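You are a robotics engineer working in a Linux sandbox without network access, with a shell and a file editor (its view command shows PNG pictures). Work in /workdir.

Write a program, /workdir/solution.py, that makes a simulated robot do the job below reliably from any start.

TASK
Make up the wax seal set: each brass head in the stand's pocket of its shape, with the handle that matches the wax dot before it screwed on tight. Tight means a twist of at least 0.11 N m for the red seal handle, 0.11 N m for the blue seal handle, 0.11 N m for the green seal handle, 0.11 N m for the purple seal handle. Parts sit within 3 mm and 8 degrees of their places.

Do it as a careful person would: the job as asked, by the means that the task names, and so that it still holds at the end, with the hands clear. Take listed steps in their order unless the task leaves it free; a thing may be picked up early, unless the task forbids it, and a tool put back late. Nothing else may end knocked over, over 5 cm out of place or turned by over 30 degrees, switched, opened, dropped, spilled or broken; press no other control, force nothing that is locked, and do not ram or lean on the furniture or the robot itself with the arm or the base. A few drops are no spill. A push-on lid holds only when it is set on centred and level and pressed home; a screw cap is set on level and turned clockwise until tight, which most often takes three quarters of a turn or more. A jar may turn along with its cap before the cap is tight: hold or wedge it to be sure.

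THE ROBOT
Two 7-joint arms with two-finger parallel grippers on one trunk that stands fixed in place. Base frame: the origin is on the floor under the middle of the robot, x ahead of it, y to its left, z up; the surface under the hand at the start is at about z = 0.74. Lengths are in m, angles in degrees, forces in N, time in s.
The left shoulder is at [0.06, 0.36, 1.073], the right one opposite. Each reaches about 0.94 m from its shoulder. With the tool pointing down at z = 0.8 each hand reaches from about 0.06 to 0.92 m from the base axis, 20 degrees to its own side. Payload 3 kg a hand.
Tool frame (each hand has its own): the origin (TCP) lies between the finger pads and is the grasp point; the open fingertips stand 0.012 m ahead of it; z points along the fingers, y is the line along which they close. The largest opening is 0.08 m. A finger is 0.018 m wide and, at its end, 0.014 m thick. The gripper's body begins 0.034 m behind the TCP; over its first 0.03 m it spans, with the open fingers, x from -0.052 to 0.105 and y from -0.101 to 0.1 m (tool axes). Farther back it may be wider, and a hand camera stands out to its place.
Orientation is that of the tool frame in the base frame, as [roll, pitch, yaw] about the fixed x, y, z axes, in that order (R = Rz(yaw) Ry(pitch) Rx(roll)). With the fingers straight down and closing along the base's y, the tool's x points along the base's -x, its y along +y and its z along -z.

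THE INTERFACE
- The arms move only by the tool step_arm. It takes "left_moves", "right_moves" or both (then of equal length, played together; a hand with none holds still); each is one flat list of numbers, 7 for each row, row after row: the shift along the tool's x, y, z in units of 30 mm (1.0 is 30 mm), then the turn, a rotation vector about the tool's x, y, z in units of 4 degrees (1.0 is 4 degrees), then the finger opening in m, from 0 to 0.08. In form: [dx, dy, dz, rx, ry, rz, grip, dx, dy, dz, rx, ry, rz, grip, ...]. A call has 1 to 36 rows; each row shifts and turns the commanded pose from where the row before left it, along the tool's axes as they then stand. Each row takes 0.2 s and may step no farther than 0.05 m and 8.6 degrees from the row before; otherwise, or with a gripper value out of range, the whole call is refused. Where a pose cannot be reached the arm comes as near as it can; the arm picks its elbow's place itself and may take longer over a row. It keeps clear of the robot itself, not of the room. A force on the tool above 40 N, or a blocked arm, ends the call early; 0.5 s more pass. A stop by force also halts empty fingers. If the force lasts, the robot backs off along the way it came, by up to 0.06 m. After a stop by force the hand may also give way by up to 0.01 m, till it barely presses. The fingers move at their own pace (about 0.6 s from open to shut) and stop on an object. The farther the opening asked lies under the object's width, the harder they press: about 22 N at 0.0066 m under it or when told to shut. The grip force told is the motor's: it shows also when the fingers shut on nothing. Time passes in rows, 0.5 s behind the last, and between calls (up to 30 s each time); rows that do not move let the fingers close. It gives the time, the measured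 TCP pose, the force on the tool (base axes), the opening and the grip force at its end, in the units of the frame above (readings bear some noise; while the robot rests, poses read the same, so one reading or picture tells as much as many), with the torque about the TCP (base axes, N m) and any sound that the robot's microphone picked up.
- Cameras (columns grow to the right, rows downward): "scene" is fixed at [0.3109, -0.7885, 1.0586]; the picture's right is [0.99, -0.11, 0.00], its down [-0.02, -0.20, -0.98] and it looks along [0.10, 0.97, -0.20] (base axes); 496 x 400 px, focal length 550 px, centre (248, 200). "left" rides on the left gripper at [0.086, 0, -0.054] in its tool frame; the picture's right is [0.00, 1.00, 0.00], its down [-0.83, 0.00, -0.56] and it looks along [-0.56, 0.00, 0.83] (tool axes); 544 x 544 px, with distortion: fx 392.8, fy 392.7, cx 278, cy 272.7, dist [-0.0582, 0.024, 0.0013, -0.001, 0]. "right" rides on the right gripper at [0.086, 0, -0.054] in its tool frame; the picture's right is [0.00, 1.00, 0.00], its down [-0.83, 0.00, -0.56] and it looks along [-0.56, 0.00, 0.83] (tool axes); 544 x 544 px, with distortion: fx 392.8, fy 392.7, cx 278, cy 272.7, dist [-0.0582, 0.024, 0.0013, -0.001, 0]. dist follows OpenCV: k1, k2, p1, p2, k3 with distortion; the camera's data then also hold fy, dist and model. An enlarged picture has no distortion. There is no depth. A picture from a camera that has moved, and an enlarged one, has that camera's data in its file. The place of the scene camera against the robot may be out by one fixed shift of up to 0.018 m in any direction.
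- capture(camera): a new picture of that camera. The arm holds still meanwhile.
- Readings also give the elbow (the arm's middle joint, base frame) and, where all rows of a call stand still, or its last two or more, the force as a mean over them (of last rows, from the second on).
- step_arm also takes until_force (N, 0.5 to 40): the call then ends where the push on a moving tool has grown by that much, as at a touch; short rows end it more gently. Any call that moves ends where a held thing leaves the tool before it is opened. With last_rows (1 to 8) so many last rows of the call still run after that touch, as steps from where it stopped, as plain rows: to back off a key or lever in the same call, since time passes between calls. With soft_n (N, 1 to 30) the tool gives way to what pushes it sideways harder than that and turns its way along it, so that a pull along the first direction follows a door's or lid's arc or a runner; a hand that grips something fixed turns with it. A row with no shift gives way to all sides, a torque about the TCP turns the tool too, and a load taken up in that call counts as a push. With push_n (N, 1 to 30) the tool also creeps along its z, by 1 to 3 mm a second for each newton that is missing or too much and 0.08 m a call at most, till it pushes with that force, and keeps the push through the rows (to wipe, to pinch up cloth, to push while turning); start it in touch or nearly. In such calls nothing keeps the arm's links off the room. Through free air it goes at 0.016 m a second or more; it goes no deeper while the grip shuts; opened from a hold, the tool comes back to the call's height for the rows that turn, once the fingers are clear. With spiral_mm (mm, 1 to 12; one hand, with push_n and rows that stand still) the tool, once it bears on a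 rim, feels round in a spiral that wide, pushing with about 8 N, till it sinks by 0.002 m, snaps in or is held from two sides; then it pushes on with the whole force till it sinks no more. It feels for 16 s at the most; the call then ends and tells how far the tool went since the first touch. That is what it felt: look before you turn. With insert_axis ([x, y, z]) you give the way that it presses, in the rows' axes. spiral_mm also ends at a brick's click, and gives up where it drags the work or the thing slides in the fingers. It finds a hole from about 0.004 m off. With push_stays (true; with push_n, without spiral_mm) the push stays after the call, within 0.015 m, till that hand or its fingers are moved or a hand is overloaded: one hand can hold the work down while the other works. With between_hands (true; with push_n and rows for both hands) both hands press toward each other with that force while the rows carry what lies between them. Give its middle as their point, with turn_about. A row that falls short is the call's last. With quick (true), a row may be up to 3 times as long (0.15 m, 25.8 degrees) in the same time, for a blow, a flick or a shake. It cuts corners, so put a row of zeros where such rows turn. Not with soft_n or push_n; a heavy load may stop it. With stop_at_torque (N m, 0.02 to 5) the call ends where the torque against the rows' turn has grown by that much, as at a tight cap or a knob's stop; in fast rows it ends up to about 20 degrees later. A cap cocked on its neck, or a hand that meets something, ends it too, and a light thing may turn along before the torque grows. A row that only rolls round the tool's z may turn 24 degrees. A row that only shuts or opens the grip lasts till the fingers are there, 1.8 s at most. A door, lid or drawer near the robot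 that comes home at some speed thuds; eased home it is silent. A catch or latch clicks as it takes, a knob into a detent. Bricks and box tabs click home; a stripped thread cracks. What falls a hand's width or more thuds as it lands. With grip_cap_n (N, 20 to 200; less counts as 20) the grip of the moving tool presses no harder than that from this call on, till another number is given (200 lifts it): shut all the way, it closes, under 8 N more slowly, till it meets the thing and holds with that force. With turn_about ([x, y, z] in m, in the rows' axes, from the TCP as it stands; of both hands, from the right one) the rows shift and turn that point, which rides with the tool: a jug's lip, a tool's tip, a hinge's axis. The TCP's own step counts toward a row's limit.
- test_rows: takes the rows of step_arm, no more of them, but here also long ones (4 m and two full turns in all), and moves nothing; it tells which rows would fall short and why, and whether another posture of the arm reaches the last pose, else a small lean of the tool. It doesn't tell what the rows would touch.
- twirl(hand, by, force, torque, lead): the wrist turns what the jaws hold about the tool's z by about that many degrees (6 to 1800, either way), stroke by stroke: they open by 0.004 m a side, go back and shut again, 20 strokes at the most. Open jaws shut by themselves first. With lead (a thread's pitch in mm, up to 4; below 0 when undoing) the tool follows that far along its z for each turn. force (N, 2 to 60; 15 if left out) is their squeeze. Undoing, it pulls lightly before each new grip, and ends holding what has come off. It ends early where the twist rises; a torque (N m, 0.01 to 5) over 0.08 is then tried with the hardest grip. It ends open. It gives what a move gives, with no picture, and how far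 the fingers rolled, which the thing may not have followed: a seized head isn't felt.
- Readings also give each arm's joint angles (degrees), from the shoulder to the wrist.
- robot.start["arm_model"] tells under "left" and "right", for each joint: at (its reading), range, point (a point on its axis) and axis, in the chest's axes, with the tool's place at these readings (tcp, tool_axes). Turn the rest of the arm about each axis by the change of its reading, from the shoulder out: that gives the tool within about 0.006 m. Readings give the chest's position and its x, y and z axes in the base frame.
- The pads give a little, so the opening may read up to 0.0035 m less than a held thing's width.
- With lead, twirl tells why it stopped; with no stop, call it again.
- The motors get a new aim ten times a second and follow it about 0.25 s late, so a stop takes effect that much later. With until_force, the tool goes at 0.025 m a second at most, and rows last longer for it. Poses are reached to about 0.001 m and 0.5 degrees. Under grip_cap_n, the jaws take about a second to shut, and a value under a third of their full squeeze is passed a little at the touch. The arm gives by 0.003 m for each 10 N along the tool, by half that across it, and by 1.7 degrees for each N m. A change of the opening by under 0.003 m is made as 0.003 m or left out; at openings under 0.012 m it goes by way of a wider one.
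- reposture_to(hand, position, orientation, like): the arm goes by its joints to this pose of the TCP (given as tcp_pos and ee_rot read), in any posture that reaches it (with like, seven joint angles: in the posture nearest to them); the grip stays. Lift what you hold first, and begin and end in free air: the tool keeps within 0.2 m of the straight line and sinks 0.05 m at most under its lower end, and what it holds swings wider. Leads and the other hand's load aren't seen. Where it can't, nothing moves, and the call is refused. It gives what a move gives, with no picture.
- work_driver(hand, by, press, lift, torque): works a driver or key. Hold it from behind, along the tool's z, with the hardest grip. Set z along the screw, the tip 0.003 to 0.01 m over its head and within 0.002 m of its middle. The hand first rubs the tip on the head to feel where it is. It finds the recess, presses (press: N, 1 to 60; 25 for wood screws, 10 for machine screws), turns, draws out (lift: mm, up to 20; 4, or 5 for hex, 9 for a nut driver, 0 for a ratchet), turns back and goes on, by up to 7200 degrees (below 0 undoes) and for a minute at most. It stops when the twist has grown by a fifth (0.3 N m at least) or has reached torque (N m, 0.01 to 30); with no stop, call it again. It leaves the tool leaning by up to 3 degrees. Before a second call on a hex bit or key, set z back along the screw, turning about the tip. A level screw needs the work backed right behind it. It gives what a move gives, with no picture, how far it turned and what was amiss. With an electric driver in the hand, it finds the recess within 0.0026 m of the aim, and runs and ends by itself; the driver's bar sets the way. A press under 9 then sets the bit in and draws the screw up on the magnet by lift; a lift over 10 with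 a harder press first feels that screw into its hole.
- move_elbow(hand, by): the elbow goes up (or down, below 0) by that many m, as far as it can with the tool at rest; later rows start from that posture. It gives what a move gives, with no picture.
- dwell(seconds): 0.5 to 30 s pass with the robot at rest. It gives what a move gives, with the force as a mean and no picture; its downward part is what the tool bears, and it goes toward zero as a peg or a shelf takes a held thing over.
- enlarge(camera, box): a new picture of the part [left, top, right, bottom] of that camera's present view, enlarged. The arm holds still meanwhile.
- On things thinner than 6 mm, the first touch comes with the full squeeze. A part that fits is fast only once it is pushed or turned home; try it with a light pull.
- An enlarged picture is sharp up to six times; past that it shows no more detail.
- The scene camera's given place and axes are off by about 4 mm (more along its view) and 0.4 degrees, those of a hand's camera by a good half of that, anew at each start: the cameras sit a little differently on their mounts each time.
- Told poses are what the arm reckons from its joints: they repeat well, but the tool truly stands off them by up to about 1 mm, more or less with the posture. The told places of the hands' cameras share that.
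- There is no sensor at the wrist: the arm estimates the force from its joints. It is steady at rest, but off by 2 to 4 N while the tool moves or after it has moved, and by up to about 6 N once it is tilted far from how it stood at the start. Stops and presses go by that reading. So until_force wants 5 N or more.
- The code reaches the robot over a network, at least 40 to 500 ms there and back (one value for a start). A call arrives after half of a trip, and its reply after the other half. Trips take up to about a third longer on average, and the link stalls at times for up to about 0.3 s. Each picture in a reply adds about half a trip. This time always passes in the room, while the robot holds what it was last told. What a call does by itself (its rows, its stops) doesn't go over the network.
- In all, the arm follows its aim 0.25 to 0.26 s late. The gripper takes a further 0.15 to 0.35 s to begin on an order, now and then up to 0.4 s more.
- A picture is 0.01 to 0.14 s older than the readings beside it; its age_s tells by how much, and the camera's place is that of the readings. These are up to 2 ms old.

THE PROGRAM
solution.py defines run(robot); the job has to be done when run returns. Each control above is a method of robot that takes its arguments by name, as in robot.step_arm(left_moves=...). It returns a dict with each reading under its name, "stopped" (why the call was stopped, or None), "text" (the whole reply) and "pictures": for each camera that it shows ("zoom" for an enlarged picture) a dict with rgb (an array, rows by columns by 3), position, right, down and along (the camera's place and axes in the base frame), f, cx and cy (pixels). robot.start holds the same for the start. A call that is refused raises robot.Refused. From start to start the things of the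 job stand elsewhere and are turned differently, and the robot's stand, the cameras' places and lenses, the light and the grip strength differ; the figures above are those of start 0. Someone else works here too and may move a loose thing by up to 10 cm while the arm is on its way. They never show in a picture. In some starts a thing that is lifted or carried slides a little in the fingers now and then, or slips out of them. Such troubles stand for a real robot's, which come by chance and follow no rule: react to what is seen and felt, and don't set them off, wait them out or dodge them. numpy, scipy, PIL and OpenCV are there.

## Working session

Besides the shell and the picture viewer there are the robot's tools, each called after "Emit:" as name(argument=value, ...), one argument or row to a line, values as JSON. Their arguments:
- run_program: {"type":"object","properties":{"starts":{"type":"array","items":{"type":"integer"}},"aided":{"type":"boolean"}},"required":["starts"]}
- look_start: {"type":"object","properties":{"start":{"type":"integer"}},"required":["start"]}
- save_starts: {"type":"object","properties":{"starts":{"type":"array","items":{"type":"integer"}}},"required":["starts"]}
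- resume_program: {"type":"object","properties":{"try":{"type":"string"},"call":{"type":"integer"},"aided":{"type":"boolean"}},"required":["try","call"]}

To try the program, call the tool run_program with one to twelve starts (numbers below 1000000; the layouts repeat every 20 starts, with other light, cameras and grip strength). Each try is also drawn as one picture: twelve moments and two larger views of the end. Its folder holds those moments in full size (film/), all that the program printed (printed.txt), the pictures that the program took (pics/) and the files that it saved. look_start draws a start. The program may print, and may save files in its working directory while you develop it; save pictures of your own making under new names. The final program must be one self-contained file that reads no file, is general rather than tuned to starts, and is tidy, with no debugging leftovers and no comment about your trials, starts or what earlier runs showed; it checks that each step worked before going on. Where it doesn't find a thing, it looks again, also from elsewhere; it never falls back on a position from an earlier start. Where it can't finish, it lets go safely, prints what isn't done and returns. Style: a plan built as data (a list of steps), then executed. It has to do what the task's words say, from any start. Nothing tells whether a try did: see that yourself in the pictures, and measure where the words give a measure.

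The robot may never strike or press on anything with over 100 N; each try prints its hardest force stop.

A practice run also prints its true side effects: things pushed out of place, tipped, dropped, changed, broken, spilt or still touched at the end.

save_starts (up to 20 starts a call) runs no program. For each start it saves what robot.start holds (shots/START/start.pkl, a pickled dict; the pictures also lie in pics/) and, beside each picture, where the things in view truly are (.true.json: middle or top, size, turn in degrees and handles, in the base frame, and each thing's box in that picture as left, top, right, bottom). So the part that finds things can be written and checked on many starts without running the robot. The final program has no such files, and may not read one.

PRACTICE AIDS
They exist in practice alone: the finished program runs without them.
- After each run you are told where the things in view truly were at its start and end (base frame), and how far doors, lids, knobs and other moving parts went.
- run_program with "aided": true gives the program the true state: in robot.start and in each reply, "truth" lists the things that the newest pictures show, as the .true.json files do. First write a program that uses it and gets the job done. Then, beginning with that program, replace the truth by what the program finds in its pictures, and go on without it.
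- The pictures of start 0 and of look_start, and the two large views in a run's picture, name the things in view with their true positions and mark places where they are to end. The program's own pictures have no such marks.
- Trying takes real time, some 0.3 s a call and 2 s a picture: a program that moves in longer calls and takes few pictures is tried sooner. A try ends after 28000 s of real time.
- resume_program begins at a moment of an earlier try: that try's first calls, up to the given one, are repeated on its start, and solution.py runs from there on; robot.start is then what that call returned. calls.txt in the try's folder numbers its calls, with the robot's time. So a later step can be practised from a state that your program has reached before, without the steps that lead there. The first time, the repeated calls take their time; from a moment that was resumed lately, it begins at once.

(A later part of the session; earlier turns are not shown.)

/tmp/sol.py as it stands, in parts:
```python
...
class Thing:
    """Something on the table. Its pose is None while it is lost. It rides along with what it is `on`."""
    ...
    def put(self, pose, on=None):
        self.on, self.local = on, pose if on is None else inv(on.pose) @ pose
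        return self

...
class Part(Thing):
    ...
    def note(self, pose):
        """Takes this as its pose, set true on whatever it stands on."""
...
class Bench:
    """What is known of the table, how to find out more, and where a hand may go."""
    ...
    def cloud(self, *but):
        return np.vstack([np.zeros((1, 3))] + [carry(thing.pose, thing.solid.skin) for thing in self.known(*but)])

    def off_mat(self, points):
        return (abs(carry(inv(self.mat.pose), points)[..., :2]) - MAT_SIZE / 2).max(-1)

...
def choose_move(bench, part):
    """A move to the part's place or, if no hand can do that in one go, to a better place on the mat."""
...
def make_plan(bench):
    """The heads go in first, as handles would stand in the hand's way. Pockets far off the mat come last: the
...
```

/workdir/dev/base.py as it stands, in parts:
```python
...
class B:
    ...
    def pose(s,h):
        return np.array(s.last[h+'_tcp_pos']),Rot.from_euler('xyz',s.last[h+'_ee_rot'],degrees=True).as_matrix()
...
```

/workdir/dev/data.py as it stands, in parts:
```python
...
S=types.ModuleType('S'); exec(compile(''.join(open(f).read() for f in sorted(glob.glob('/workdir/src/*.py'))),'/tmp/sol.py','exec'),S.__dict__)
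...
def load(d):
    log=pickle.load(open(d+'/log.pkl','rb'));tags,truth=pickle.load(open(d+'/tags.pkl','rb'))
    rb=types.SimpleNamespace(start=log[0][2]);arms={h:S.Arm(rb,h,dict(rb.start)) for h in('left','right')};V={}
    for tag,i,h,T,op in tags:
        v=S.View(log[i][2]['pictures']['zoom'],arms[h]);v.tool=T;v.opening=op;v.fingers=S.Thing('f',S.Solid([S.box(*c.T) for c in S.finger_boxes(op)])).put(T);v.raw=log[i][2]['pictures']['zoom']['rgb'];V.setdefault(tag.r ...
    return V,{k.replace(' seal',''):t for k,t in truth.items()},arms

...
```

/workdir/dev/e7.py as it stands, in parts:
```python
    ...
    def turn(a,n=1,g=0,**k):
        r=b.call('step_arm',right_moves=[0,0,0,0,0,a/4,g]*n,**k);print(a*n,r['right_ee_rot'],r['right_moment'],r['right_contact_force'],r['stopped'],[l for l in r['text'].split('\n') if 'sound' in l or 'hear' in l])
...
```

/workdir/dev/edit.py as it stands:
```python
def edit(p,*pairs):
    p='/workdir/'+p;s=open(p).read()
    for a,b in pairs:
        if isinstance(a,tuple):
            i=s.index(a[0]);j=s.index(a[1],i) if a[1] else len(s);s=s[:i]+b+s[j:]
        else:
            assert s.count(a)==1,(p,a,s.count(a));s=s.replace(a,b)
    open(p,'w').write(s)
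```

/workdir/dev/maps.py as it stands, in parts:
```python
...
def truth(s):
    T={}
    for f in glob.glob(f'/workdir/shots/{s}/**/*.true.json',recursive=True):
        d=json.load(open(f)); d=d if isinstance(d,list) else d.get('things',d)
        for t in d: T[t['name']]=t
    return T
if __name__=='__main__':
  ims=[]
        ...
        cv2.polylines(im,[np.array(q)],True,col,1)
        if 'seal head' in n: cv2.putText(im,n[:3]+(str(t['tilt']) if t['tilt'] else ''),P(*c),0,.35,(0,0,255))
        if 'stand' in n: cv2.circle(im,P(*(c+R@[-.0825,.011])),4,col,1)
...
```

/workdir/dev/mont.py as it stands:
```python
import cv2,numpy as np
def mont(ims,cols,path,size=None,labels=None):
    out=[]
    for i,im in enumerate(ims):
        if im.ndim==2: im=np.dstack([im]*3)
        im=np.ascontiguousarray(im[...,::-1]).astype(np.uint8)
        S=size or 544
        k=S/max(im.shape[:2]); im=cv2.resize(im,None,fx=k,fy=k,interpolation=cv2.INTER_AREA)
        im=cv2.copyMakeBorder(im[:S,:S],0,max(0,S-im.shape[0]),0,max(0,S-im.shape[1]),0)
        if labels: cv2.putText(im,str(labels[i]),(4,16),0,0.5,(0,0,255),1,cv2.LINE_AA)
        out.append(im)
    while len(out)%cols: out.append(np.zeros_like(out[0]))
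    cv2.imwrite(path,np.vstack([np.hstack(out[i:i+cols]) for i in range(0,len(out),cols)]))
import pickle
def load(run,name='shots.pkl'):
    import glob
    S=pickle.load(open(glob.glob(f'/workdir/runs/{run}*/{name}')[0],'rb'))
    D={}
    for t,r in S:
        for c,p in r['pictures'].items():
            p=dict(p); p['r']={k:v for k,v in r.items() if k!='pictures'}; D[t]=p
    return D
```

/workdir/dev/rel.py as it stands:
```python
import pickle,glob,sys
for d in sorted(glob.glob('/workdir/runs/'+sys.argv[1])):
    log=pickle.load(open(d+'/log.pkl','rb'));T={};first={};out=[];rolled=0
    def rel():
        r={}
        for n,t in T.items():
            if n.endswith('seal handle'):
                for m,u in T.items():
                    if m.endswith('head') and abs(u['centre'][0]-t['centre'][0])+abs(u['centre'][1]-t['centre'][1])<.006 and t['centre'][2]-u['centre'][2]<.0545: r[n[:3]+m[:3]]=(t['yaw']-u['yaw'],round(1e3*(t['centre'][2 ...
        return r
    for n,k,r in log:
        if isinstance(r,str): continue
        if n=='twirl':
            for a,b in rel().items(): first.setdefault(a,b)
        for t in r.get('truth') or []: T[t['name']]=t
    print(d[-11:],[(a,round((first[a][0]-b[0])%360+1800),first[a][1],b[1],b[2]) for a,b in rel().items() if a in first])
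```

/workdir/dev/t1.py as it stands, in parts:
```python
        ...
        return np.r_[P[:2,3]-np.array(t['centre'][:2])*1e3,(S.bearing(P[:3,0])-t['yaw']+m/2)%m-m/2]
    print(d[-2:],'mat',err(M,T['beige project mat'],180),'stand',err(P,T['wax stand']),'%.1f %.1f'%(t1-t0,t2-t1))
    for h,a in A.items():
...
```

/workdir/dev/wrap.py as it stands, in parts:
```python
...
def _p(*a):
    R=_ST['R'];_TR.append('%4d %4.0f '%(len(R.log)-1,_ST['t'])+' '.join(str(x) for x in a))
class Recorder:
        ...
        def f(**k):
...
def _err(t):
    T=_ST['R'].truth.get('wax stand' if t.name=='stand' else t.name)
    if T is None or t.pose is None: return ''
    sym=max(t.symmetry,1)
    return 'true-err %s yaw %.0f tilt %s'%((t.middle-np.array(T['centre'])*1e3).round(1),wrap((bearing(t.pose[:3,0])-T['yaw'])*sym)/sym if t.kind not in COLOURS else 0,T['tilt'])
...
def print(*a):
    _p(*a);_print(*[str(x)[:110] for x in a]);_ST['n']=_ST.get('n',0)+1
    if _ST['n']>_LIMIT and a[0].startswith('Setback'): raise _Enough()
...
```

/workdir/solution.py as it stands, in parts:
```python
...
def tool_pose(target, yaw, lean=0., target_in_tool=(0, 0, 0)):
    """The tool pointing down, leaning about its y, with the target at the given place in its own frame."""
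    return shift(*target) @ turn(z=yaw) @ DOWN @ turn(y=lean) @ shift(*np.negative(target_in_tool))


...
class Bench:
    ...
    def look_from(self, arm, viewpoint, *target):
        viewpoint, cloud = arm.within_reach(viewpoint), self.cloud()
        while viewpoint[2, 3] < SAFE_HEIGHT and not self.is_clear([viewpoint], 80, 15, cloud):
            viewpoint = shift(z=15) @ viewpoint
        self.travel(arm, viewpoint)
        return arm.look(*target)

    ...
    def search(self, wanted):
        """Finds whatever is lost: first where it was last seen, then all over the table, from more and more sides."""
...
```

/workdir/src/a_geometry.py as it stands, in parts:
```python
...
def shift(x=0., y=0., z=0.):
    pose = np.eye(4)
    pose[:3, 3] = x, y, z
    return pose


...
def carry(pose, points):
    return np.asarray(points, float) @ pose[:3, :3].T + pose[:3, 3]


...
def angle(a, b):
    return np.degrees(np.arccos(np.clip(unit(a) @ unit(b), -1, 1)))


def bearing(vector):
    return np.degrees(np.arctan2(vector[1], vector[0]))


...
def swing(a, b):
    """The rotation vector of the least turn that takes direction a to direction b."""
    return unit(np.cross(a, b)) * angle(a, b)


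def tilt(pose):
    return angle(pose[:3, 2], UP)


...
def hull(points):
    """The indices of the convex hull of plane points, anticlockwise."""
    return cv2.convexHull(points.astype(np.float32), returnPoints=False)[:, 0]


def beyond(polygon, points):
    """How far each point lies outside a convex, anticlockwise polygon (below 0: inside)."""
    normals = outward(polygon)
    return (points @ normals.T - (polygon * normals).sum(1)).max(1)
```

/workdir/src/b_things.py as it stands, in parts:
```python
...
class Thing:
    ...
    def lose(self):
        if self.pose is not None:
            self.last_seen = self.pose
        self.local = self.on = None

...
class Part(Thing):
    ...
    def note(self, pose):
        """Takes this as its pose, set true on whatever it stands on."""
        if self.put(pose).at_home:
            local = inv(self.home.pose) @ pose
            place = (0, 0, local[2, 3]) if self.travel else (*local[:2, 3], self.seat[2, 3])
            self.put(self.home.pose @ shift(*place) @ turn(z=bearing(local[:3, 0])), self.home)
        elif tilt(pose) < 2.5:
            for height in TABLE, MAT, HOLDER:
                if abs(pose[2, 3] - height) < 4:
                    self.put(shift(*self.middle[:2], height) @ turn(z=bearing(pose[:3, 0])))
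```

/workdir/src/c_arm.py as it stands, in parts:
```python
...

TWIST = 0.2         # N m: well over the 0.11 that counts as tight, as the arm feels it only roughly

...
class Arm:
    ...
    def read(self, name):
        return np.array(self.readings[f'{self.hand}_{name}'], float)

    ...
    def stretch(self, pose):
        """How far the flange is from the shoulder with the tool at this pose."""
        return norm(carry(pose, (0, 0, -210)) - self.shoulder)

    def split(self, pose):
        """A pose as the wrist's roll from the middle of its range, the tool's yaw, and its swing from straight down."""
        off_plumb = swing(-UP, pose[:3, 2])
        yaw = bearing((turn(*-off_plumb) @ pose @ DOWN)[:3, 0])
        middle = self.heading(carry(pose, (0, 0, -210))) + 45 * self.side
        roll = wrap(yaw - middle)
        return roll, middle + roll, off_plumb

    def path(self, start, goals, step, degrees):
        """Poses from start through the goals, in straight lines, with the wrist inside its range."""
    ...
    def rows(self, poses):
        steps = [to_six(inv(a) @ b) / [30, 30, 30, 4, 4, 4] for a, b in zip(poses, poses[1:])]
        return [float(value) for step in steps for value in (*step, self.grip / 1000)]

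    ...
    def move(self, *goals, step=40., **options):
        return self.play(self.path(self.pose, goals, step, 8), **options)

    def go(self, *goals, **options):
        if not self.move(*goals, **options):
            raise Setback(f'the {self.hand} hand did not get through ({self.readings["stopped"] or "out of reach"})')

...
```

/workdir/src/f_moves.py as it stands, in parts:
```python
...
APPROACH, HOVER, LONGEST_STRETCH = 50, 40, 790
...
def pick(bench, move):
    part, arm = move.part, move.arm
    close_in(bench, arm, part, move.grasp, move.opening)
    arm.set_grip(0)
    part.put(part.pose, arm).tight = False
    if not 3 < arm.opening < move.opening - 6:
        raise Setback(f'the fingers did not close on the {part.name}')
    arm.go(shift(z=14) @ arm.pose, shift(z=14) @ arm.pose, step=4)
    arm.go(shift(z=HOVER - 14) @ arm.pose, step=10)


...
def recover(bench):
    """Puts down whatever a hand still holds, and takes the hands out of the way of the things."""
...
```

View /workdir/v/maps.png

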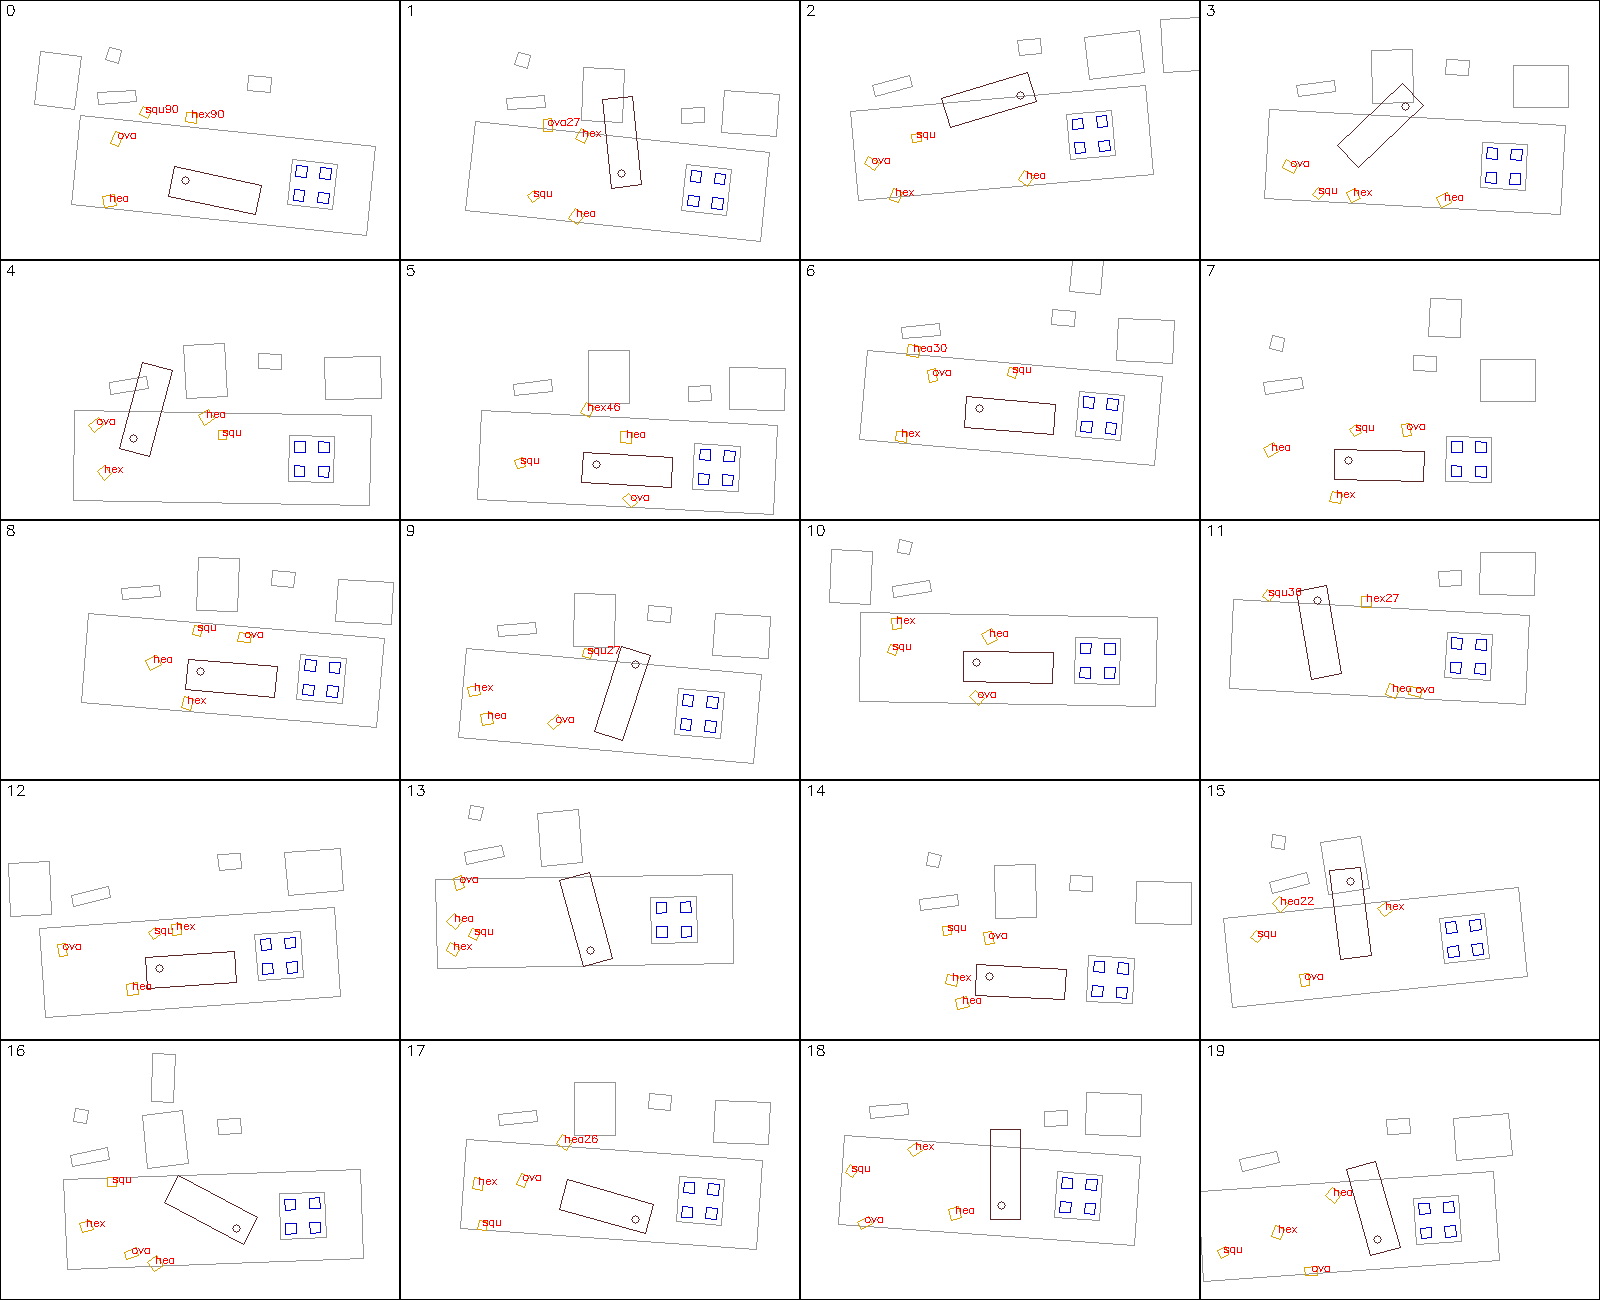

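```bash
cd /workdir
cat > dev/psim.py <<'E'
"""Planning-only simulation: parts are teleported."""
from data import *
from maps import truth
import time
from scipy.spatial import ConvexHull
class Fake:
    class Refused(Exception): pass
    def __init__(s,k): s.start=pickle.load(open(f'/workdir/shots/{k}/start.pkl','rb'));s.n=0
    def test_rows(s,**k): s.n+=1;return {'text':''}
def bench(k):
    T=truth(k);rb=Fake(k);b=S.Bench(rb);b.make_way=lambda a:None
    def P(n,z): t=T[n];return S.shift(*np.array(t['centre'][:2])*1e3,z)@S.turn(z=t['yaw'])
    H=P('handle peg holder',749)
    b.mat.put(P('beige project mat',749) if 'beige project mat' in T else H@S.shift(-235))
    b.stand.put(P('wax seal stand',775))
    for (sh,h),(c,n) in zip(b.heads.items(),b.handles.items()):
        h.home=b.stand;n.home=h;t=T[sh+' seal head'];out=b.mat.pose[:3,1]*np.sign(b.mat.pose[0,1])
        h.put(S.shift(*np.array(t['centre'])*1e3)@S.turn(*np.cross(S.UP,out)*t['tilt'])@S.turn(z=t['yaw']*(t['tilt']<80)+S.bearing(out)*(t['tilt']>80))@S.shift(z=-15))
        n.put(P(c+' seal handle',761));b.pegs[n]=S.Thing('peg',S.PEG).put(n.pose)
    return b
def rests(part):
    """Stable attitudes (rotation only) of a part."""
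    pts=part.solid.points;cg=np.array([0,0,9.5 if part.symmetry else 30.]);H=ConvexHull(pts);out=[]
    for e in np.unique(H.equations.round(4),axis=0):
        R=S.turn(*S.swing(e[:3],-S.UP)) if e[2]<.999 else S.turn(180);q=S.carry(R,pts);f=q[q[:,2]<q[:,2].min()+.05,:2]
        if len(f)>2 and S.beyond(f[S.hull(f)],S.carry(R,cg)[None,:2])[0]<(-.3 if part.symmetry else 0) and S.tilt(R)<170: out.append(R)
    return out
def settle(b,part,P):
    R=min(rests(part),key=lambda R:S.angle(S.inv(R)[:3,2],S.inv(P)[:3,2])-(12 if S.tilt(R)<1 and part.symmetry else 0))
    m=S.carry(P,part.solid.bounds.mean(0));Q=S.shift(*m)@S.turn(*S.swing(P[:3,:3]@S.inv(R)[:3,2],S.UP))@S.shift(*-m)@P
    return S.shift(z=749-S.carry(Q,part.solid.points)[:,2].min())@Q
def bring(b,part,log):
    for i in range(6):
        P=part.pose
        try: m=S.choose_move(b,part)
        except S.Setback: log.append('STUCK');part.note(part.home.pose@part.seat);return 99
        k=part.pose@m.grasp;u=m.support.pose@m.seat@m.grasp
        log.append('%s%d/%d'%(m.arm.hand[0],m.arm.stretch(k),m.arm.stretch(u))+('' if m.support is not b.mat else '[%d>%d l%d,%d]'%(S.tilt(P),S.tilt(b.mat.pose@m.seat),np.sign(k[2,0])*round(180-S.tilt(k)),np.sign(u[2,0])*round(180-S.tilt(u)))))
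        if m.support is not b.mat: part.note(m.support.pose@m.seat@S.shift(z=-part.travel));return i+1
        part.note(settle(b,part,b.mat.pose@m.seat))
    part.note(part.home.pose@part.seat);return 9
def drop(b,part,rng):
    a,c=part.middle,(part.home.pose@part.seat)[:3,3];R=[r for r in rests(part) if S.tilt(r)>10]
    from scipy.spatial import cKDTree
    tree=cKDTree(b.cloud(part))
    while True:
        p=a+(c-a)*rng.random()+rng.normal(0,35,3);Q=S.turn(z=rng.uniform(0,360))@R[rng.integers(len(R))]@S.shift(*-part.solid.bounds.mean(0));Q=S.shift(*p[:2])@Q
        q=S.carry(Q,part.solid.skin);o=b.off_mat(q);z=749 if o.max()<3 else 740 if o.min()>0 and p[0]>b.mat.pose[0,3] else None
        if z is None: continue
        Q=S.shift(z=z-q[:,2].min())@Q;q=S.carry(Q,part.solid.skin);d=tree.query(q)[0].min()
        if d>3 and (abs(S.carry(S.inv(b.stand.pose),q)[:,:2])-[117.5,40]).max(1).min()>0: part.put(Q);return d
if __name__=='__main__':
    mode=sys.argv[1];rng=np.random.default_rng(int(sys.argv[2]) if len(sys.argv)>2 else 0);N={'head':[],'handle':[]};t00=time.time()
    for k in range(20):
        b=bench(k);line=[];t0=time.time()
        for st in S.make_plan(b):
            if st.action is not S.bring_home: continue
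            log=[];p=st.part
            if mode=='drop':
                if rng.random()>(.25 if p.symmetry else .5): p.note(p.home.pose@p.seat@S.shift(z=-p.travel));continue
                d=drop(b,p,rng);log.append('d%.0f t%.0f'%(d,S.tilt(p.pose)))
            n=bring(b,p,log);N[p.name.split()[1]].append(n)
            if n>(1 if mode=='plain' else 3): line.append(p.name[:3]+':'+' '.join(log))
        if line: print(k,' | '.join(line),'%.0fs'%(time.time()-t0))
    for a in N: print(a,dict(zip(*[x.tolist() for x in np.unique(N[a],return_counts=True)])))
    print('%.0fs'%(time.time()-t00))
E
cd dev && export OMP_NUM_THREADS=1 && (python3 psim.py plain > /tmp/a.txt 2>&1 & python3 psim.py drop > /tmp/b.txt 2>&1; wait; cat /tmp/a.txt /tmp/b.txt | cut -c1-260)
```

```text
0 squ:l656/681[90>90 l0,0] r592/652[89>9 l-30,50] l679/540 | hex:l656/655[90>90 l-10,-10] r592/651[89>10 l-30,50] l679/589 3s
5 hex:l645/454[46>6 l10,-30] r678/476 2s
6 hea:l693/475[30>0 l0,-30] l507/625 1s
11 hex:l686/657[27>0 l20,47] l628/618 | squ:l690/520[36>16 l-10,-30] l597/720 | gre:r617/669[0>0 l0,0] l679/614 2s
17 hea:l699/687[26>0 l0,-26] r666/579 1s
head {1: 73, 2: 5, 3: 2}
handle {1: 79, 2: 1}
22s
0 hex:d170 t126 l682/631[125>125 l-20,-20] l631/631[125>125 l-20,-20] l631/631[125>125 l-20,-20] l631/631[125>125 l-20,-20] l631/631[125>125 l-20,-20] l631/631[125>125 l-20,-20] 3s
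1 blu:d9 t85 STUCK | gre:d19 t85 r642/656[84>84 l0,0] r622/639[84>84 l-10,-10] r639/663[84>84 l-10,-10] r663/663[84>84 l-10,-10] r663/663[84>84 l-10,-10] r663/663[84>84 l-10,-10] 5s
2 ova:d18 t90 STUCK | hex:d89 t126 l492/520[125>125 l0,0] l520/520[125>125 l0,0] l520/520[125>125 l0,0] l520/520[125>125 l0,0] l520/520[125>125 l0,0] l520/520[125>125 l0,0] | red:d37 t85 r669/640[84>84 l0,0] r640/609[84>84 l0,0] l647/684[84>0 l-30,55] r603/746
3 red:d10 t85 STUCK 1s
6 hea:d33 t121 l664/510[121>121 l0,0] l484/484[121>121 l-10,-10] l484/484[121>121 l-10,-10] l484/484[121>121 l-10,-10] l484/484[121>121 l-10,-10] l484/484[121>121 l-10,-10] | gre:d4 t85 STUCK | pur:d6 t85 r680/707[84>84 l-10,-10] r673/673[84>84 l-20,-20] r673/
7 blu:d17 t85 l509/331[84>84 l-10,-10] l354/354[84>84 l0,0] l354/354[84>84 l0,0] l354/354[84>84 l0,0] l354/354[84>84 l0,0] l354/354[84>84 l0,0] 4s
8 hea:d31 t122 l575/471[121>121 l-20,-20] l470/470[121>121 l-20,-20] l470/470[121>121 l-20,-20] l470/470[121>121 l-20,-20] l470/470[121>121 l-20,-20] l470/470[121>121 l-20,-20] | gre:d10 t85 STUCK | red:d6 t85 STUCK | pur:d7 t85 STUCK 6s
9 hea:d49 t121 r627/644[121>121 l0,0] l518/518[121>121 l0,0] l518/518[121>121 l0,0] l518/518[121>121 l0,0] l518/518[121>121 l0,0] l518/518[121>121 l0,0] | squ:d43 t122 r712/656[122>122 l-10,-10] l592/592[122>122 l0,0] l592/592[122>122 l0,0] l592/592[122>122 l0
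10 red:d5 t85 STUCK | pur:d8 t85 STUCK 2s
11 hex:d122 t126 l670/649[125>125 l-10,-10] l673/673[125>125 l0,0] l673/673[125>125 l0,0] l673/673[125>125 l0,0] l673/673[125>125 l0,0] l673/673[125>125 l0,0] | ova:d27 t90 STUCK | hea:d13 t90 STUCK 6s
12 hea:d15 t129 l418/384[129>129 l0,0] l360/360[129>129 l-10,-10] l360/360[129>129 l-10,-10] l360/360[129>129 l-10,-10] l360/360[129>129 l-10,-10] l360/360[129>129 l-10,-10] | hex:d17 t126 l607/360[125>125 l-10,-10] l360/360[125>125 l-10,-10] l360/360[125>125 
13 gre:d5 t85 STUCK | red:d5 t85 STUCK 2s
14 blu:d5 t85 l677/490[84>84 l0,0] l417/417[84>84 l-30,-30] l417/417[84>84 l-30,-30] l417/417[84>84 l-30,-30] l417/417[84>84 l-30,-30] l417/417[84>84 l-30,-30] 6s
15 gre:d13 t85 STUCK 1s
16 red:d11 t85 STUCK | pur:d15 t85 STUCK 2s
18 ova:d30 t90 STUCK | red:d24 t85 STUCK 1s
19 blu:d12 t85 STUCK | gre:d6 t85 STUCK 3s
head {2: 7, 9: 9, 99: 4}
handle {2: 4, 3: 3, 4: 1, 9: 4, 99: 21}
75s
```

```bash
cd /workdir && python3 - <<'E'
import sys;sys.path.insert(0,'dev')
from edit import edit
edit('src/c_arm.py',("TWIST = 0.2         #","TWIST = 0.25        #"))
edit('src/b_things.py',("elif tilt(pose) < 2.5:","elif tilt(pose) < 5:"))
edit('src/f_moves.py',
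("""    arm.go(shift(z=14) @ arm.pose, shift(z=14) @ arm.pose, step=4)
    arm.go(shift(z=HOVER - 14) @ arm.pose, step=10)
""","""    arm.go(shift(z=HOVER) @ arm.pose, step=7)
"""))
E
cat > dev/drops.py <<'E'

def _drops(robot):
    b=Bench(robot);rng=np.random.default_rng(int(abs(robot.start['pictures']['left']['rgb'].sum())))
    b.search(b.parts)
    for h in sorted(b.handles.values(),key=lambda h:norm(h.middle-b.stand.middle)):
        try:
            head=h.home;keep=head.pose;head.note(b.stand.pose@head.seat)
            m=choose_move(b,h);goal=m.support.pose@shift(z=HOVER)@m.seat@m.grasp;head.put(keep)
            pick(b,m);a=m.arm;poses=a.path(a.pose,[goal],25,8);k=int(rng.integers(0,max(len(poses)-4,1)));rows=a.rows(poses)
            for i in range(k,len(poses)-1): rows[7*i+6]=.05
            a.grip=50;a.readings.update(robot.step_arm(**{a.hand+'_moves':rows}));p0=(poses[min(k+2,len(poses)-1)]@h.local)[:3,3]
            h.lose();a.move(shift(z=80)@a.pose);robot.dwell(seconds=2)
        except Setback as e:
            _p('sb',e);p0=np.zeros(3);recover(b)
        try: b.search([h])
        except Setback as e: _p('sb',e)
        robot.capture(camera='scene');t=robot.truth[h.name];c=np.array(t['centre'])*1e3
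        _p('DROP',h.name,p0.round(),'moved',(c-p0)[:2].round(),'z',c[2],'tilt',t['tilt'],'found' if h.pose is not None else 'LOST',_err(h))
    b.look_from(b.arms[0],tool_pose((b.mat.pose[0,3],b.mat.pose[1,3]-140,1120),0,26,b.arms[0].camera_in_tool[:3,3]))
_run=_drops
E
cat src/*.py dev/wrap.py dev/drops.py > solution.py; python3 -c "import ast;ast.parse(open('solution.py').read())"
```

```text
(no output)
```

Emit:
run_program(
  starts=[22,25,26,29,35,37,38],
  aided=true,
)

```text
start 22: the program ran to its end; ended at 359 s after 184 calls; force stops 0; side effects: none; picture: runs/018_start22/film.png
truly, at the start (base frame, m): wax seal stand middle [0.716, 0.053, 0.762], turned 107.0 degrees; square seal head middle [0.617, 0.243, 0.764], turned -82.0 degrees; heart seal head middle [0.511, -0.045, 0.764], turned 56.0 degrees; hexagon seal head middle [0.465, 0.298, 0.764], turned -20.0 degrees; oval seal head middle [0.55, 0.361, 0.764], turned 57.0 degrees; red seal handle middle [0.654, -0.181, 0.8], turned -175.0 degrees; blue seal handle middle [0.596, -0.251, 0.8], turned -175.0 degrees; green seal handle middle [0.66, -0.245, 0.8], turned -175.0 degrees; purple seal handle middle [0.591, -0.187, 0.8], turned -175.0 degrees; handle peg holder middle [0.625, -0.216, 0.76], turned -85.0 degrees; card scrap middle [0.754, 0.307, 0.741], turned -165.0 degrees; rubber stamp middle [0.803, -0.131, 0.753], turned -79.0 degrees; beige project mat middle [0.604, 0.018, 0.744], turned -85.0 degrees; card blank middle [0.811, 0.111, 0.741], turned -81.0 degrees; envelope middle [0.836, -0.278, 0.741], turned -83.0 degrees; ink cube middle [0.862, 0.337, 0.755], turned -95.0 degrees
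truly, at the end (base frame, m): wax seal stand middle [0.716, 0.053, 0.762], turned 107.0 degrees; square seal head middle [0.617, 0.243, 0.764], turned -82.0 degrees; heart seal head middle [0.511, -0.045, 0.764], turned 56.0 degrees; hexagon seal head middle [0.465, 0.298, 0.764], turned -20.0 degrees; oval seal head middle [0.55, 0.361, 0.764], turned 57.0 degrees; red seal handle middle [0.686, -0.058, 0.761], turned -160.0 degrees; blue seal handle middle [0.726, -0.035, 0.786], turned -106.0 degrees; green seal handle middle [0.678, -0.081, 0.772], turned -168.0 degrees; purple seal handle middle [0.624, -0.067, 0.788], turned -151.0 degrees; handle peg holder middle [0.625, -0.216, 0.76], turned -85.0 degrees; rubber stamp middle [0.803, -0.131, 0.753], turned -79.0 degrees; beige project mat middle [0.604, 0.018, 0.744], turned -85.0 degrees; rubber stamp middle [0.857, -0.055, 0.753], turned -85.0 degrees; envelope middle [0.836, -0.278, 0.741], turned -83.0 degrees; card blank middle [0.811, 0.111, 0.741], turned -81.0 degrees; open ink pad middle [0.981, -0.095, 0.747], turned -85.0 degrees
t 359.0 calls 185

start 25: the program ran to its end; ended at 414 s after 194 calls; force stops 0; side effects: none; picture: runs/018_start25/film.png
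truly, at the start (base frame, m): wax seal stand middle [0.427, -0.048, 0.762], turned -93.0 degrees; square seal head middle [0.445, 0.234, 0.764], turned -162.0 degrees; heart seal head middle [0.513, -0.046, 0.764], turned -94.0 degrees; hexagon seal head middle [0.585, 0.056, 0.759], turned -29.0 degrees; oval seal head middle [0.347, -0.056, 0.764], turned 44.0 degrees; red seal handle middle [0.467, -0.253, 0.8], turned 177.0 degrees; blue seal handle middle [0.4, -0.313, 0.8], turned 177.0 degrees; green seal handle middle [0.464, -0.317, 0.8], turned 177.0 degrees; purple seal handle middle [0.403, -0.249, 0.8], turned 177.0 degrees; handle peg holder middle [0.433, -0.283, 0.76], turned -93.0 degrees; beige project mat middle [0.447, -0.049, 0.744], turned -93.0 degrees; card blank middle [0.672, -0.001, 0.741], turned -90.0 degrees; card scrap middle [0.644, 0.2, 0.741], turned -173.0 degrees; rubber stamp middle [0.628, -0.239, 0.753], turned -87.0 degrees; envelope middle [0.64, -0.39, 0.741], turned -91.0 degrees; rubber stamp middle [0.692, -0.173, 0.753], turned -93.0 degrees
truly, at the end (base frame, m): wax seal stand middle [0.427, -0.048, 0.762], turned -93.0 degrees; square seal head middle [0.445, 0.234, 0.764], turned -162.0 degrees; heart seal head middle [0.513, -0.046, 0.764], turned -94.0 degrees; hexagon seal head middle [0.585, 0.056, 0.759], turned -29.0 degrees; oval seal head middle [0.347, -0.056, 0.764], turned 44.0 degrees; red seal handle middle [0.456, -0.137, 0.814], turned 175.0 degrees; blue seal handle middle [0.406, -0.268, 0.8], turned 176.0 degrees; green seal handle middle [0.462, -0.303, 0.8], turned 176.0 degrees; purple seal handle middle [0.451, -0.214, 0.769], turned -169.0 degrees; handle peg holder middle [0.433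, -0.283, 0.76], turned -93.0 degrees; rubber stamp middle [0.628, -0.239, 0.753], turned -87.0 degrees; beige project mat middle [0.447, -0.049, 0.744], turned -93.0 degrees; rubber stamp middle [0.692, -0.173, 0.753], turned -93.0 degrees; envelope middle [0.64, -0.39, 0.741], turned -91.0 degrees; card blank middle [0.672, -0.001, 0.741], turned -90.0 degrees; open ink pad middle [0.809, -0.23, 0.747], turned -93.0 degrees
t 413.8 calls 195

start 26: the program ran to its end; ended at 419 s after 204 calls; force stops 0; side effects: none; picture: runs/018_start26/film.png
truly, at the start (base frame, m): wax seal stand middle [0.57, -0.003, 0.762], turned -95.0 degrees; square seal head middle [0.683, -0.009, 0.764], turned 165.0 degrees; heart seal head middle [0.74, 0.251, 0.76], turned -100.0 degrees; hexagon seal head middle [0.515, 0.282, 0.764], turned -97.0 degrees; oval seal head middle [0.676, 0.201, 0.764], turned 10.0 degrees; red seal handle middle [0.605, -0.21, 0.8], turned 175.0 degrees; blue seal handle middle [0.536, -0.268, 0.8], turned 175.0 degrees; green seal handle middle [0.6, -0.274, 0.8], turned 175.0 degrees; purple seal handle middle [0.541, -0.205, 0.8], turned 175.0 degrees; handle peg holder middle [0.57, -0.239, 0.76], turned -95.0 degrees; card scrap middle [0.793, 0.232, 0.741], turned -175.0 degrees; rubber stamp middle [0.762, -0.207, 0.753], turned -89.0 degrees; card blank middle [0.837, 0.388, 0.741], turned -97.0 degrees; envelope middle [0.768, -0.359, 0.741], turned -93.0 degrees; rubber stamp middle [0.828, -0.143, 0.753], turned -95.0 degrees; ink cube middle [0.904, 0.241, 0.755], turned -105.0 degrees
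truly, at the end (base frame, m): wax seal stand middle [0.57, -0.003, 0.762], turned -95.0 degrees; square seal head middle [0.683, -0.009, 0.764], turned 166.0 degrees; heart seal head middle [0.74, 0.251, 0.76], turned -100.0 degrees; hexagon seal head middle [0.515, 0.282, 0.764], turned -97.0 degrees; oval seal head middle [0.676, 0.201, 0.764], turned 10.0 degrees; red seal handle middle [0.65, -0.043, 0.761], turned 161.0 degrees; blue seal handle middle [0.55, -0.182, 0.8], turned 170.0 degrees; green seal handle middle [0.596, -0.236, 0.8], turned 173.0 degrees; purple seal handle middle [0.56, -0.137, 0.788], turned 155.0 degrees; handle peg holder middle [0.57, -0.239, 0.76], turned -95.0 degrees; rubber stamp middle [0.762, -0.207, 0.753], turned -89.0 degrees; beige project mat middle [0.59, -0.005, 0.744], turned -95.0 degrees; rubber stamp middle [0.828, -0.143, 0.753], turned -95.0 degrees; card blank middle [0.814, 0.029, 0.741], turned -92.0 degrees; envelope middle [0.768, -0.359, 0.741], turned -93.0 degrees; open ink pad middle [0.943, -0.204, 0.747], turned -95.0 degrees
t 419.1 calls 205

start 29: the program ran to its end; ended at 500 s after 214 calls; force stops 0; side effects: none; picture: runs/018_start29/film.png
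truly, at the start (base frame, m): wax seal stand middle [0.524, -0.035, 0.762], turned 162.0 degrees; square seal head middle [0.629, 0.056, 0.758], turned -104.0 degrees; heart seal head middle [0.457, 0.321, 0.764], turned 99.0 degrees; hexagon seal head middle [0.53, 0.355, 0.764], turned 103.0 degrees; oval seal head middle [0.448, 0.142, 0.764], turned -49.0 degrees; red seal handle middle [0.505, -0.208, 0.8], turned 175.0 degrees; blue seal handle middle [0.436, -0.267, 0.8], turned 175.0 degrees; green seal handle middle [0.5, -0.272, 0.8], turned 175.0 degrees; purple seal handle middle [0.442, -0.203, 0.8], turned 175.0 degrees; handle peg holder middle [0.471, -0.238, 0.76], turned -95.0 degrees; card scrap middle [0.692, 0.241, 0.741], turned -175.0 degrees; beige project mat middle [0.49, -0.003, 0.744], turned -95.0 degrees; rubber stamp middle [0.667, -0.198, 0.753], turned -88.0 degrees; card blank middle [0.716, 0.039, 0.741], turned -91.0 degrees; envelope middle [0.675, -0.349, 0.741], turned -93.0 degrees; ink cube middle [0.803, 0.252, 0.755], turned -105.0 degrees
truly, at the end (base frame, m): wax seal stand middle [0.524, -0.035, 0.762], turned 162.0 degrees; square seal head middle [0.629, 0.056, 0.758], turned -104.0 degrees; heart seal head middle [0.457, 0.321, 0.764], turned 99.0 degrees; hexagon seal head middle [0.53, 0.355, 0.764], turned 103.0 degrees; oval seal head middle [0.448, 0.142, 0.764], turned -49.0 degrees; red seal handle middle [0.555, -0.134, 0.788], turned 180.0 degrees; blue seal handle middle [0.521, -0.153, 0.766], turned 168.0 degrees; green seal handle middle [0.499, -0.228, 0.8], turned 176.0 degrees; purple seal handle middle [0.404, -0.103, 0.761], turned -118.0 degrees; handle peg holder middle [0.471, -0.238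, 0.76], turned -95.0 degrees; rubber stamp middle [0.667, -0.198, 0.753], turned -88.0 degrees; beige project mat middle [0.49, -0.003, 0.744], turned -95.0 degrees; rubber stamp middle [0.732, -0.133, 0.753], turned -95.0 degrees; envelope middle [0.675, -0.349, 0.741], turned -93.0 degrees; card blank middle [0.716, 0.039, 0.741], turned -91.0 degrees; open ink pad middle [0.848, -0.193, 0.747], turned -95.0 degrees
t 499.4 calls 215

start 35: the program ran to its end; ended at 507 s after 242 calls; force stops 0; side effects: none; picture: runs/018_start35/film.png
truly, at the start (base frame, m): wax seal stand middle [0.629, 0.154, 0.762], turned -173.0 degrees; square seal head middle [0.569, 0.4, 0.764], turned -126.0 degrees; heart seal head middle [0.653, 0.339, 0.758], turned 45.0 degrees; hexagon seal head middle [0.639, 0.063, 0.764], turned 38.0 degrees; oval seal head middle [0.454, 0.274, 0.764], turned -171.0 degrees; red seal handle middle [0.592, -0.111, 0.8], turned -174.0 degrees; blue seal handle middle [0.534, -0.181, 0.8], turned -174.0 degrees; green seal handle middle [0.598, -0.175, 0.8], turned -174.0 degrees; purple seal handle middle [0.528, -0.117, 0.8], turned -174.0 degrees; handle peg holder middle [0.563, -0.146, 0.76], turned -84.0 degrees; rubber stamp middle [0.752, -0.123, 0.753], turned -79.0 degrees; envelope middle [0.784, -0.271, 0.741], turned -84.0 degrees; rubber stamp middle [0.807, -0.049, 0.753], turned -86.0 degrees; card scrap middle [0.709, 0.315, 0.741], turned -166.0 degrees; beige project mat middle [0.54, 0.088, 0.744], turned -84.0 degrees; card blank middle [0.727, 0.477, 0.741], turned -87.0 degrees
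truly, at the end (base frame, m): wax seal stand middle [0.629, 0.154, 0.762], turned -173.0 degrees; square seal head middle [0.569, 0.4, 0.764], turned -126.0 degrees; heart seal head middle [0.653, 0.339, 0.758], turned 45.0 degrees; hexagon seal head middle [0.639, 0.063, 0.764], turned 38.0 degrees; oval seal head middle [0.454, 0.274, 0.764], turned -171.0 degrees; red seal handle middle [0.701, 0.052, 0.752], turned -102.0 degrees; blue seal handle middle [0.578, -0.064, 0.788], turned -176.0 degrees; green seal handle middle [0.599, -0.138, 0.8], turned -174.0 degrees; purple seal handle middle [0.534, -0.022, 0.788], turned -173.0 degrees; handle peg holder middle [0.563, -0.146, 0.76], turned -84.0 degrees; beige project mat middle [0.54, 0.088, 0.744], turned -84.0 degrees; rubber stamp middle [0.752, -0.123, 0.753], turned -79.0 degrees; rubber stamp middle [0.807, -0.049, 0.753], turned -86.0 degrees; card blank middle [0.755, 0.169, 0.741], turned -81.0 degrees; card blank middle [0.715, 0.636, 0.741], turned -84.0 degrees; envelope middle [0.784, -0.271, 0.741], turned -84.0 degrees
truly, parts that move: stamp platform lid turns from 0 (shut) to 168 (open) degrees: -0.8 at the start, -0.8 to -0.8 on the way, -0.8 at the end
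t 506.6 calls 243

start 37: the program ran to its end; ended at 386 s after 190 calls; force stops 0; side effects: none; picture: runs/018_start37/film.png
truly, at the start (base frame, m): wax seal stand middle [0.541, 0.006, 0.762], turned 74.0 degrees; square seal head middle [0.491, 0.332, 0.764], turned -10.0 degrees; heart seal head middle [0.71, 0.117, 0.761], turned -125.0 degrees; hexagon seal head middle [0.601, 0.344, 0.764], turned 170.0 degrees; oval seal head middle [0.61, 0.227, 0.764], turned -21.0 degrees; red seal handle middle [0.591, -0.211, 0.8], turned 176.0 degrees; blue seal handle middle [0.523, -0.27, 0.8], turned 176.0 degrees; green seal handle middle [0.587, -0.275, 0.8], turned 176.0 degrees; purple seal handle middle [0.527, -0.206, 0.8], turned 176.0 degrees; handle peg holder middle [0.557, -0.24, 0.76], turned -94.0 degrees; beige project mat middle [0.574, -0.006, 0.744], turned -94.0 degrees; rubber stamp middle [0.753, -0.199, 0.753], turned -88.0 degrees; card scrap middle [0.773, 0.241, 0.741], turned -174.0 degrees; envelope middle [0.762, -0.35, 0.741], turned -92.0 degrees; card blank middle [0.815, 0.398, 0.741], turned -95.0 degrees; rubber stamp middle [0.817, -0.133, 0.753], turned -94.0 degrees
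truly, at the end (base frame, m): wax seal stand middle [0.541, 0.006, 0.762], turned 74.0 degrees; square seal head middle [0.491, 0.332, 0.764], turned -10.0 degrees; heart seal head middle [0.71, 0.117, 0.761], turned -125.0 degrees; hexagon seal head middle [0.601, 0.344, 0.764], turned 170.0 degrees; oval seal head middle [0.61, 0.227, 0.764], turned -21.0 degrees; red seal handle middle [0.548, -0.139, 0.788], turned 168.0 degrees; blue seal handle middle [0.562, -0.29, 0.773], turned -134.0 degrees; green seal handle middle [0.581, -0.238, 0.8], turned -177.0 degrees; purple seal handle middle [0.536, -0.11, 0.814], turned -165.0 degrees; handle peg holder middle [0.557, -0.24, 0.76], turned -94.0 degrees; rubber stamp middle [0.753, -0.199, 0.753], turned -88.0 degrees; beige project mat middle [0.574, -0.006, 0.744], turned -94.0 degrees; rubber stamp middle [0.817, -0.133, 0.753], turned -94.0 degrees; envelope middle [0.762, -0.35, 0.741], turned -92.0 degrees; card blank middle [0.799, 0.038, 0.741], turned -90.0 degrees; open ink pad middle [0.934, -0.192, 0.747], turned -94.0 degrees
t 385.5 calls 191

start 38: the program ran to its end; ended at 379 s after 193 calls; force stops 0; side effects: none; picture: runs/018_start38/film.png
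truly, at the start (base frame, m): wax seal stand middle [0.626, 0.01, 0.762], turned 0.0 degrees; square seal head middle [0.635, 0.414, 0.764], turned 54.0 degrees; heart seal head middle [0.523, 0.142, 0.764], turned 16.0 degrees; hexagon seal head middle [0.691, 0.247, 0.764], turned 127.0 degrees; oval seal head middle [0.499, 0.38, 0.764], turned -61.0 degrees; red seal handle middle [0.603, -0.154, 0.8], turned 176.0 degrees; blue seal handle middle [0.536, -0.213, 0.8], turned 176.0 degrees; green seal handle middle [0.599, -0.217, 0.8], turned 176.0 degrees; purple seal handle middle [0.54, -0.15, 0.8], turned 176.0 degrees; handle peg holder middle [0.569, -0.183, 0.76], turned -94.0 degrees; card scrap middle [0.794, 0.316, 0.741], turned -174.0 degrees; beige project mat middle [0.584, 0.051, 0.744], turned -94.0 degrees; card blank middle [0.835, 0.473, 0.741], turned -95.0 degrees; card blank middle [0.82, 0.114, 0.741], turned -90.0 degrees; ink cube middle [0.905, 0.328, 0.755], turned -104.0 degrees; rubber stamp middle [0.774, -0.124, 0.753], turned -88.0 degrees
truly, at the end (base frame, m): wax seal stand middle [0.626, 0.01, 0.762], turned 0.0 degrees; square seal head middle [0.635, 0.414, 0.764], turned 54.0 degrees; heart seal head middle [0.523, 0.142, 0.764], turned 16.0 degrees; hexagon seal head middle [0.691, 0.247, 0.764], turned 127.0 degrees; oval seal head middle [0.499, 0.38, 0.764], turned -61.0 degrees; red seal handle middle [0.562, -0.037, 0.788], turned 171.0 degrees; blue seal handle middle [0.556, -0.137, 0.8], turned 176.0 degrees; green seal handle middle [0.611, -0.17, 0.8], turned 176.0 degrees; purple seal handle middle [0.56, -0.068, 0.761], turned -168.0 degrees; handle peg holder middle [0.569, -0.183, 0.76], turned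 -94.0 degrees; rubber stamp middle [0.774, -0.124, 0.753], turned -88.0 degrees; beige project mat middle [0.584, 0.051, 0.744], turned -94.0 degrees; rubber stamp middle [0.838, -0.058, 0.753], turned -94.0 degrees; envelope middle [0.783, -0.275, 0.741], turned -92.0 degrees; card blank middle [0.82, 0.114, 0.741], turned -90.0 degrees; open ink pad middle [0.955, -0.116, 0.747], turned -94.0 degrees
t 379.1 calls 194
```

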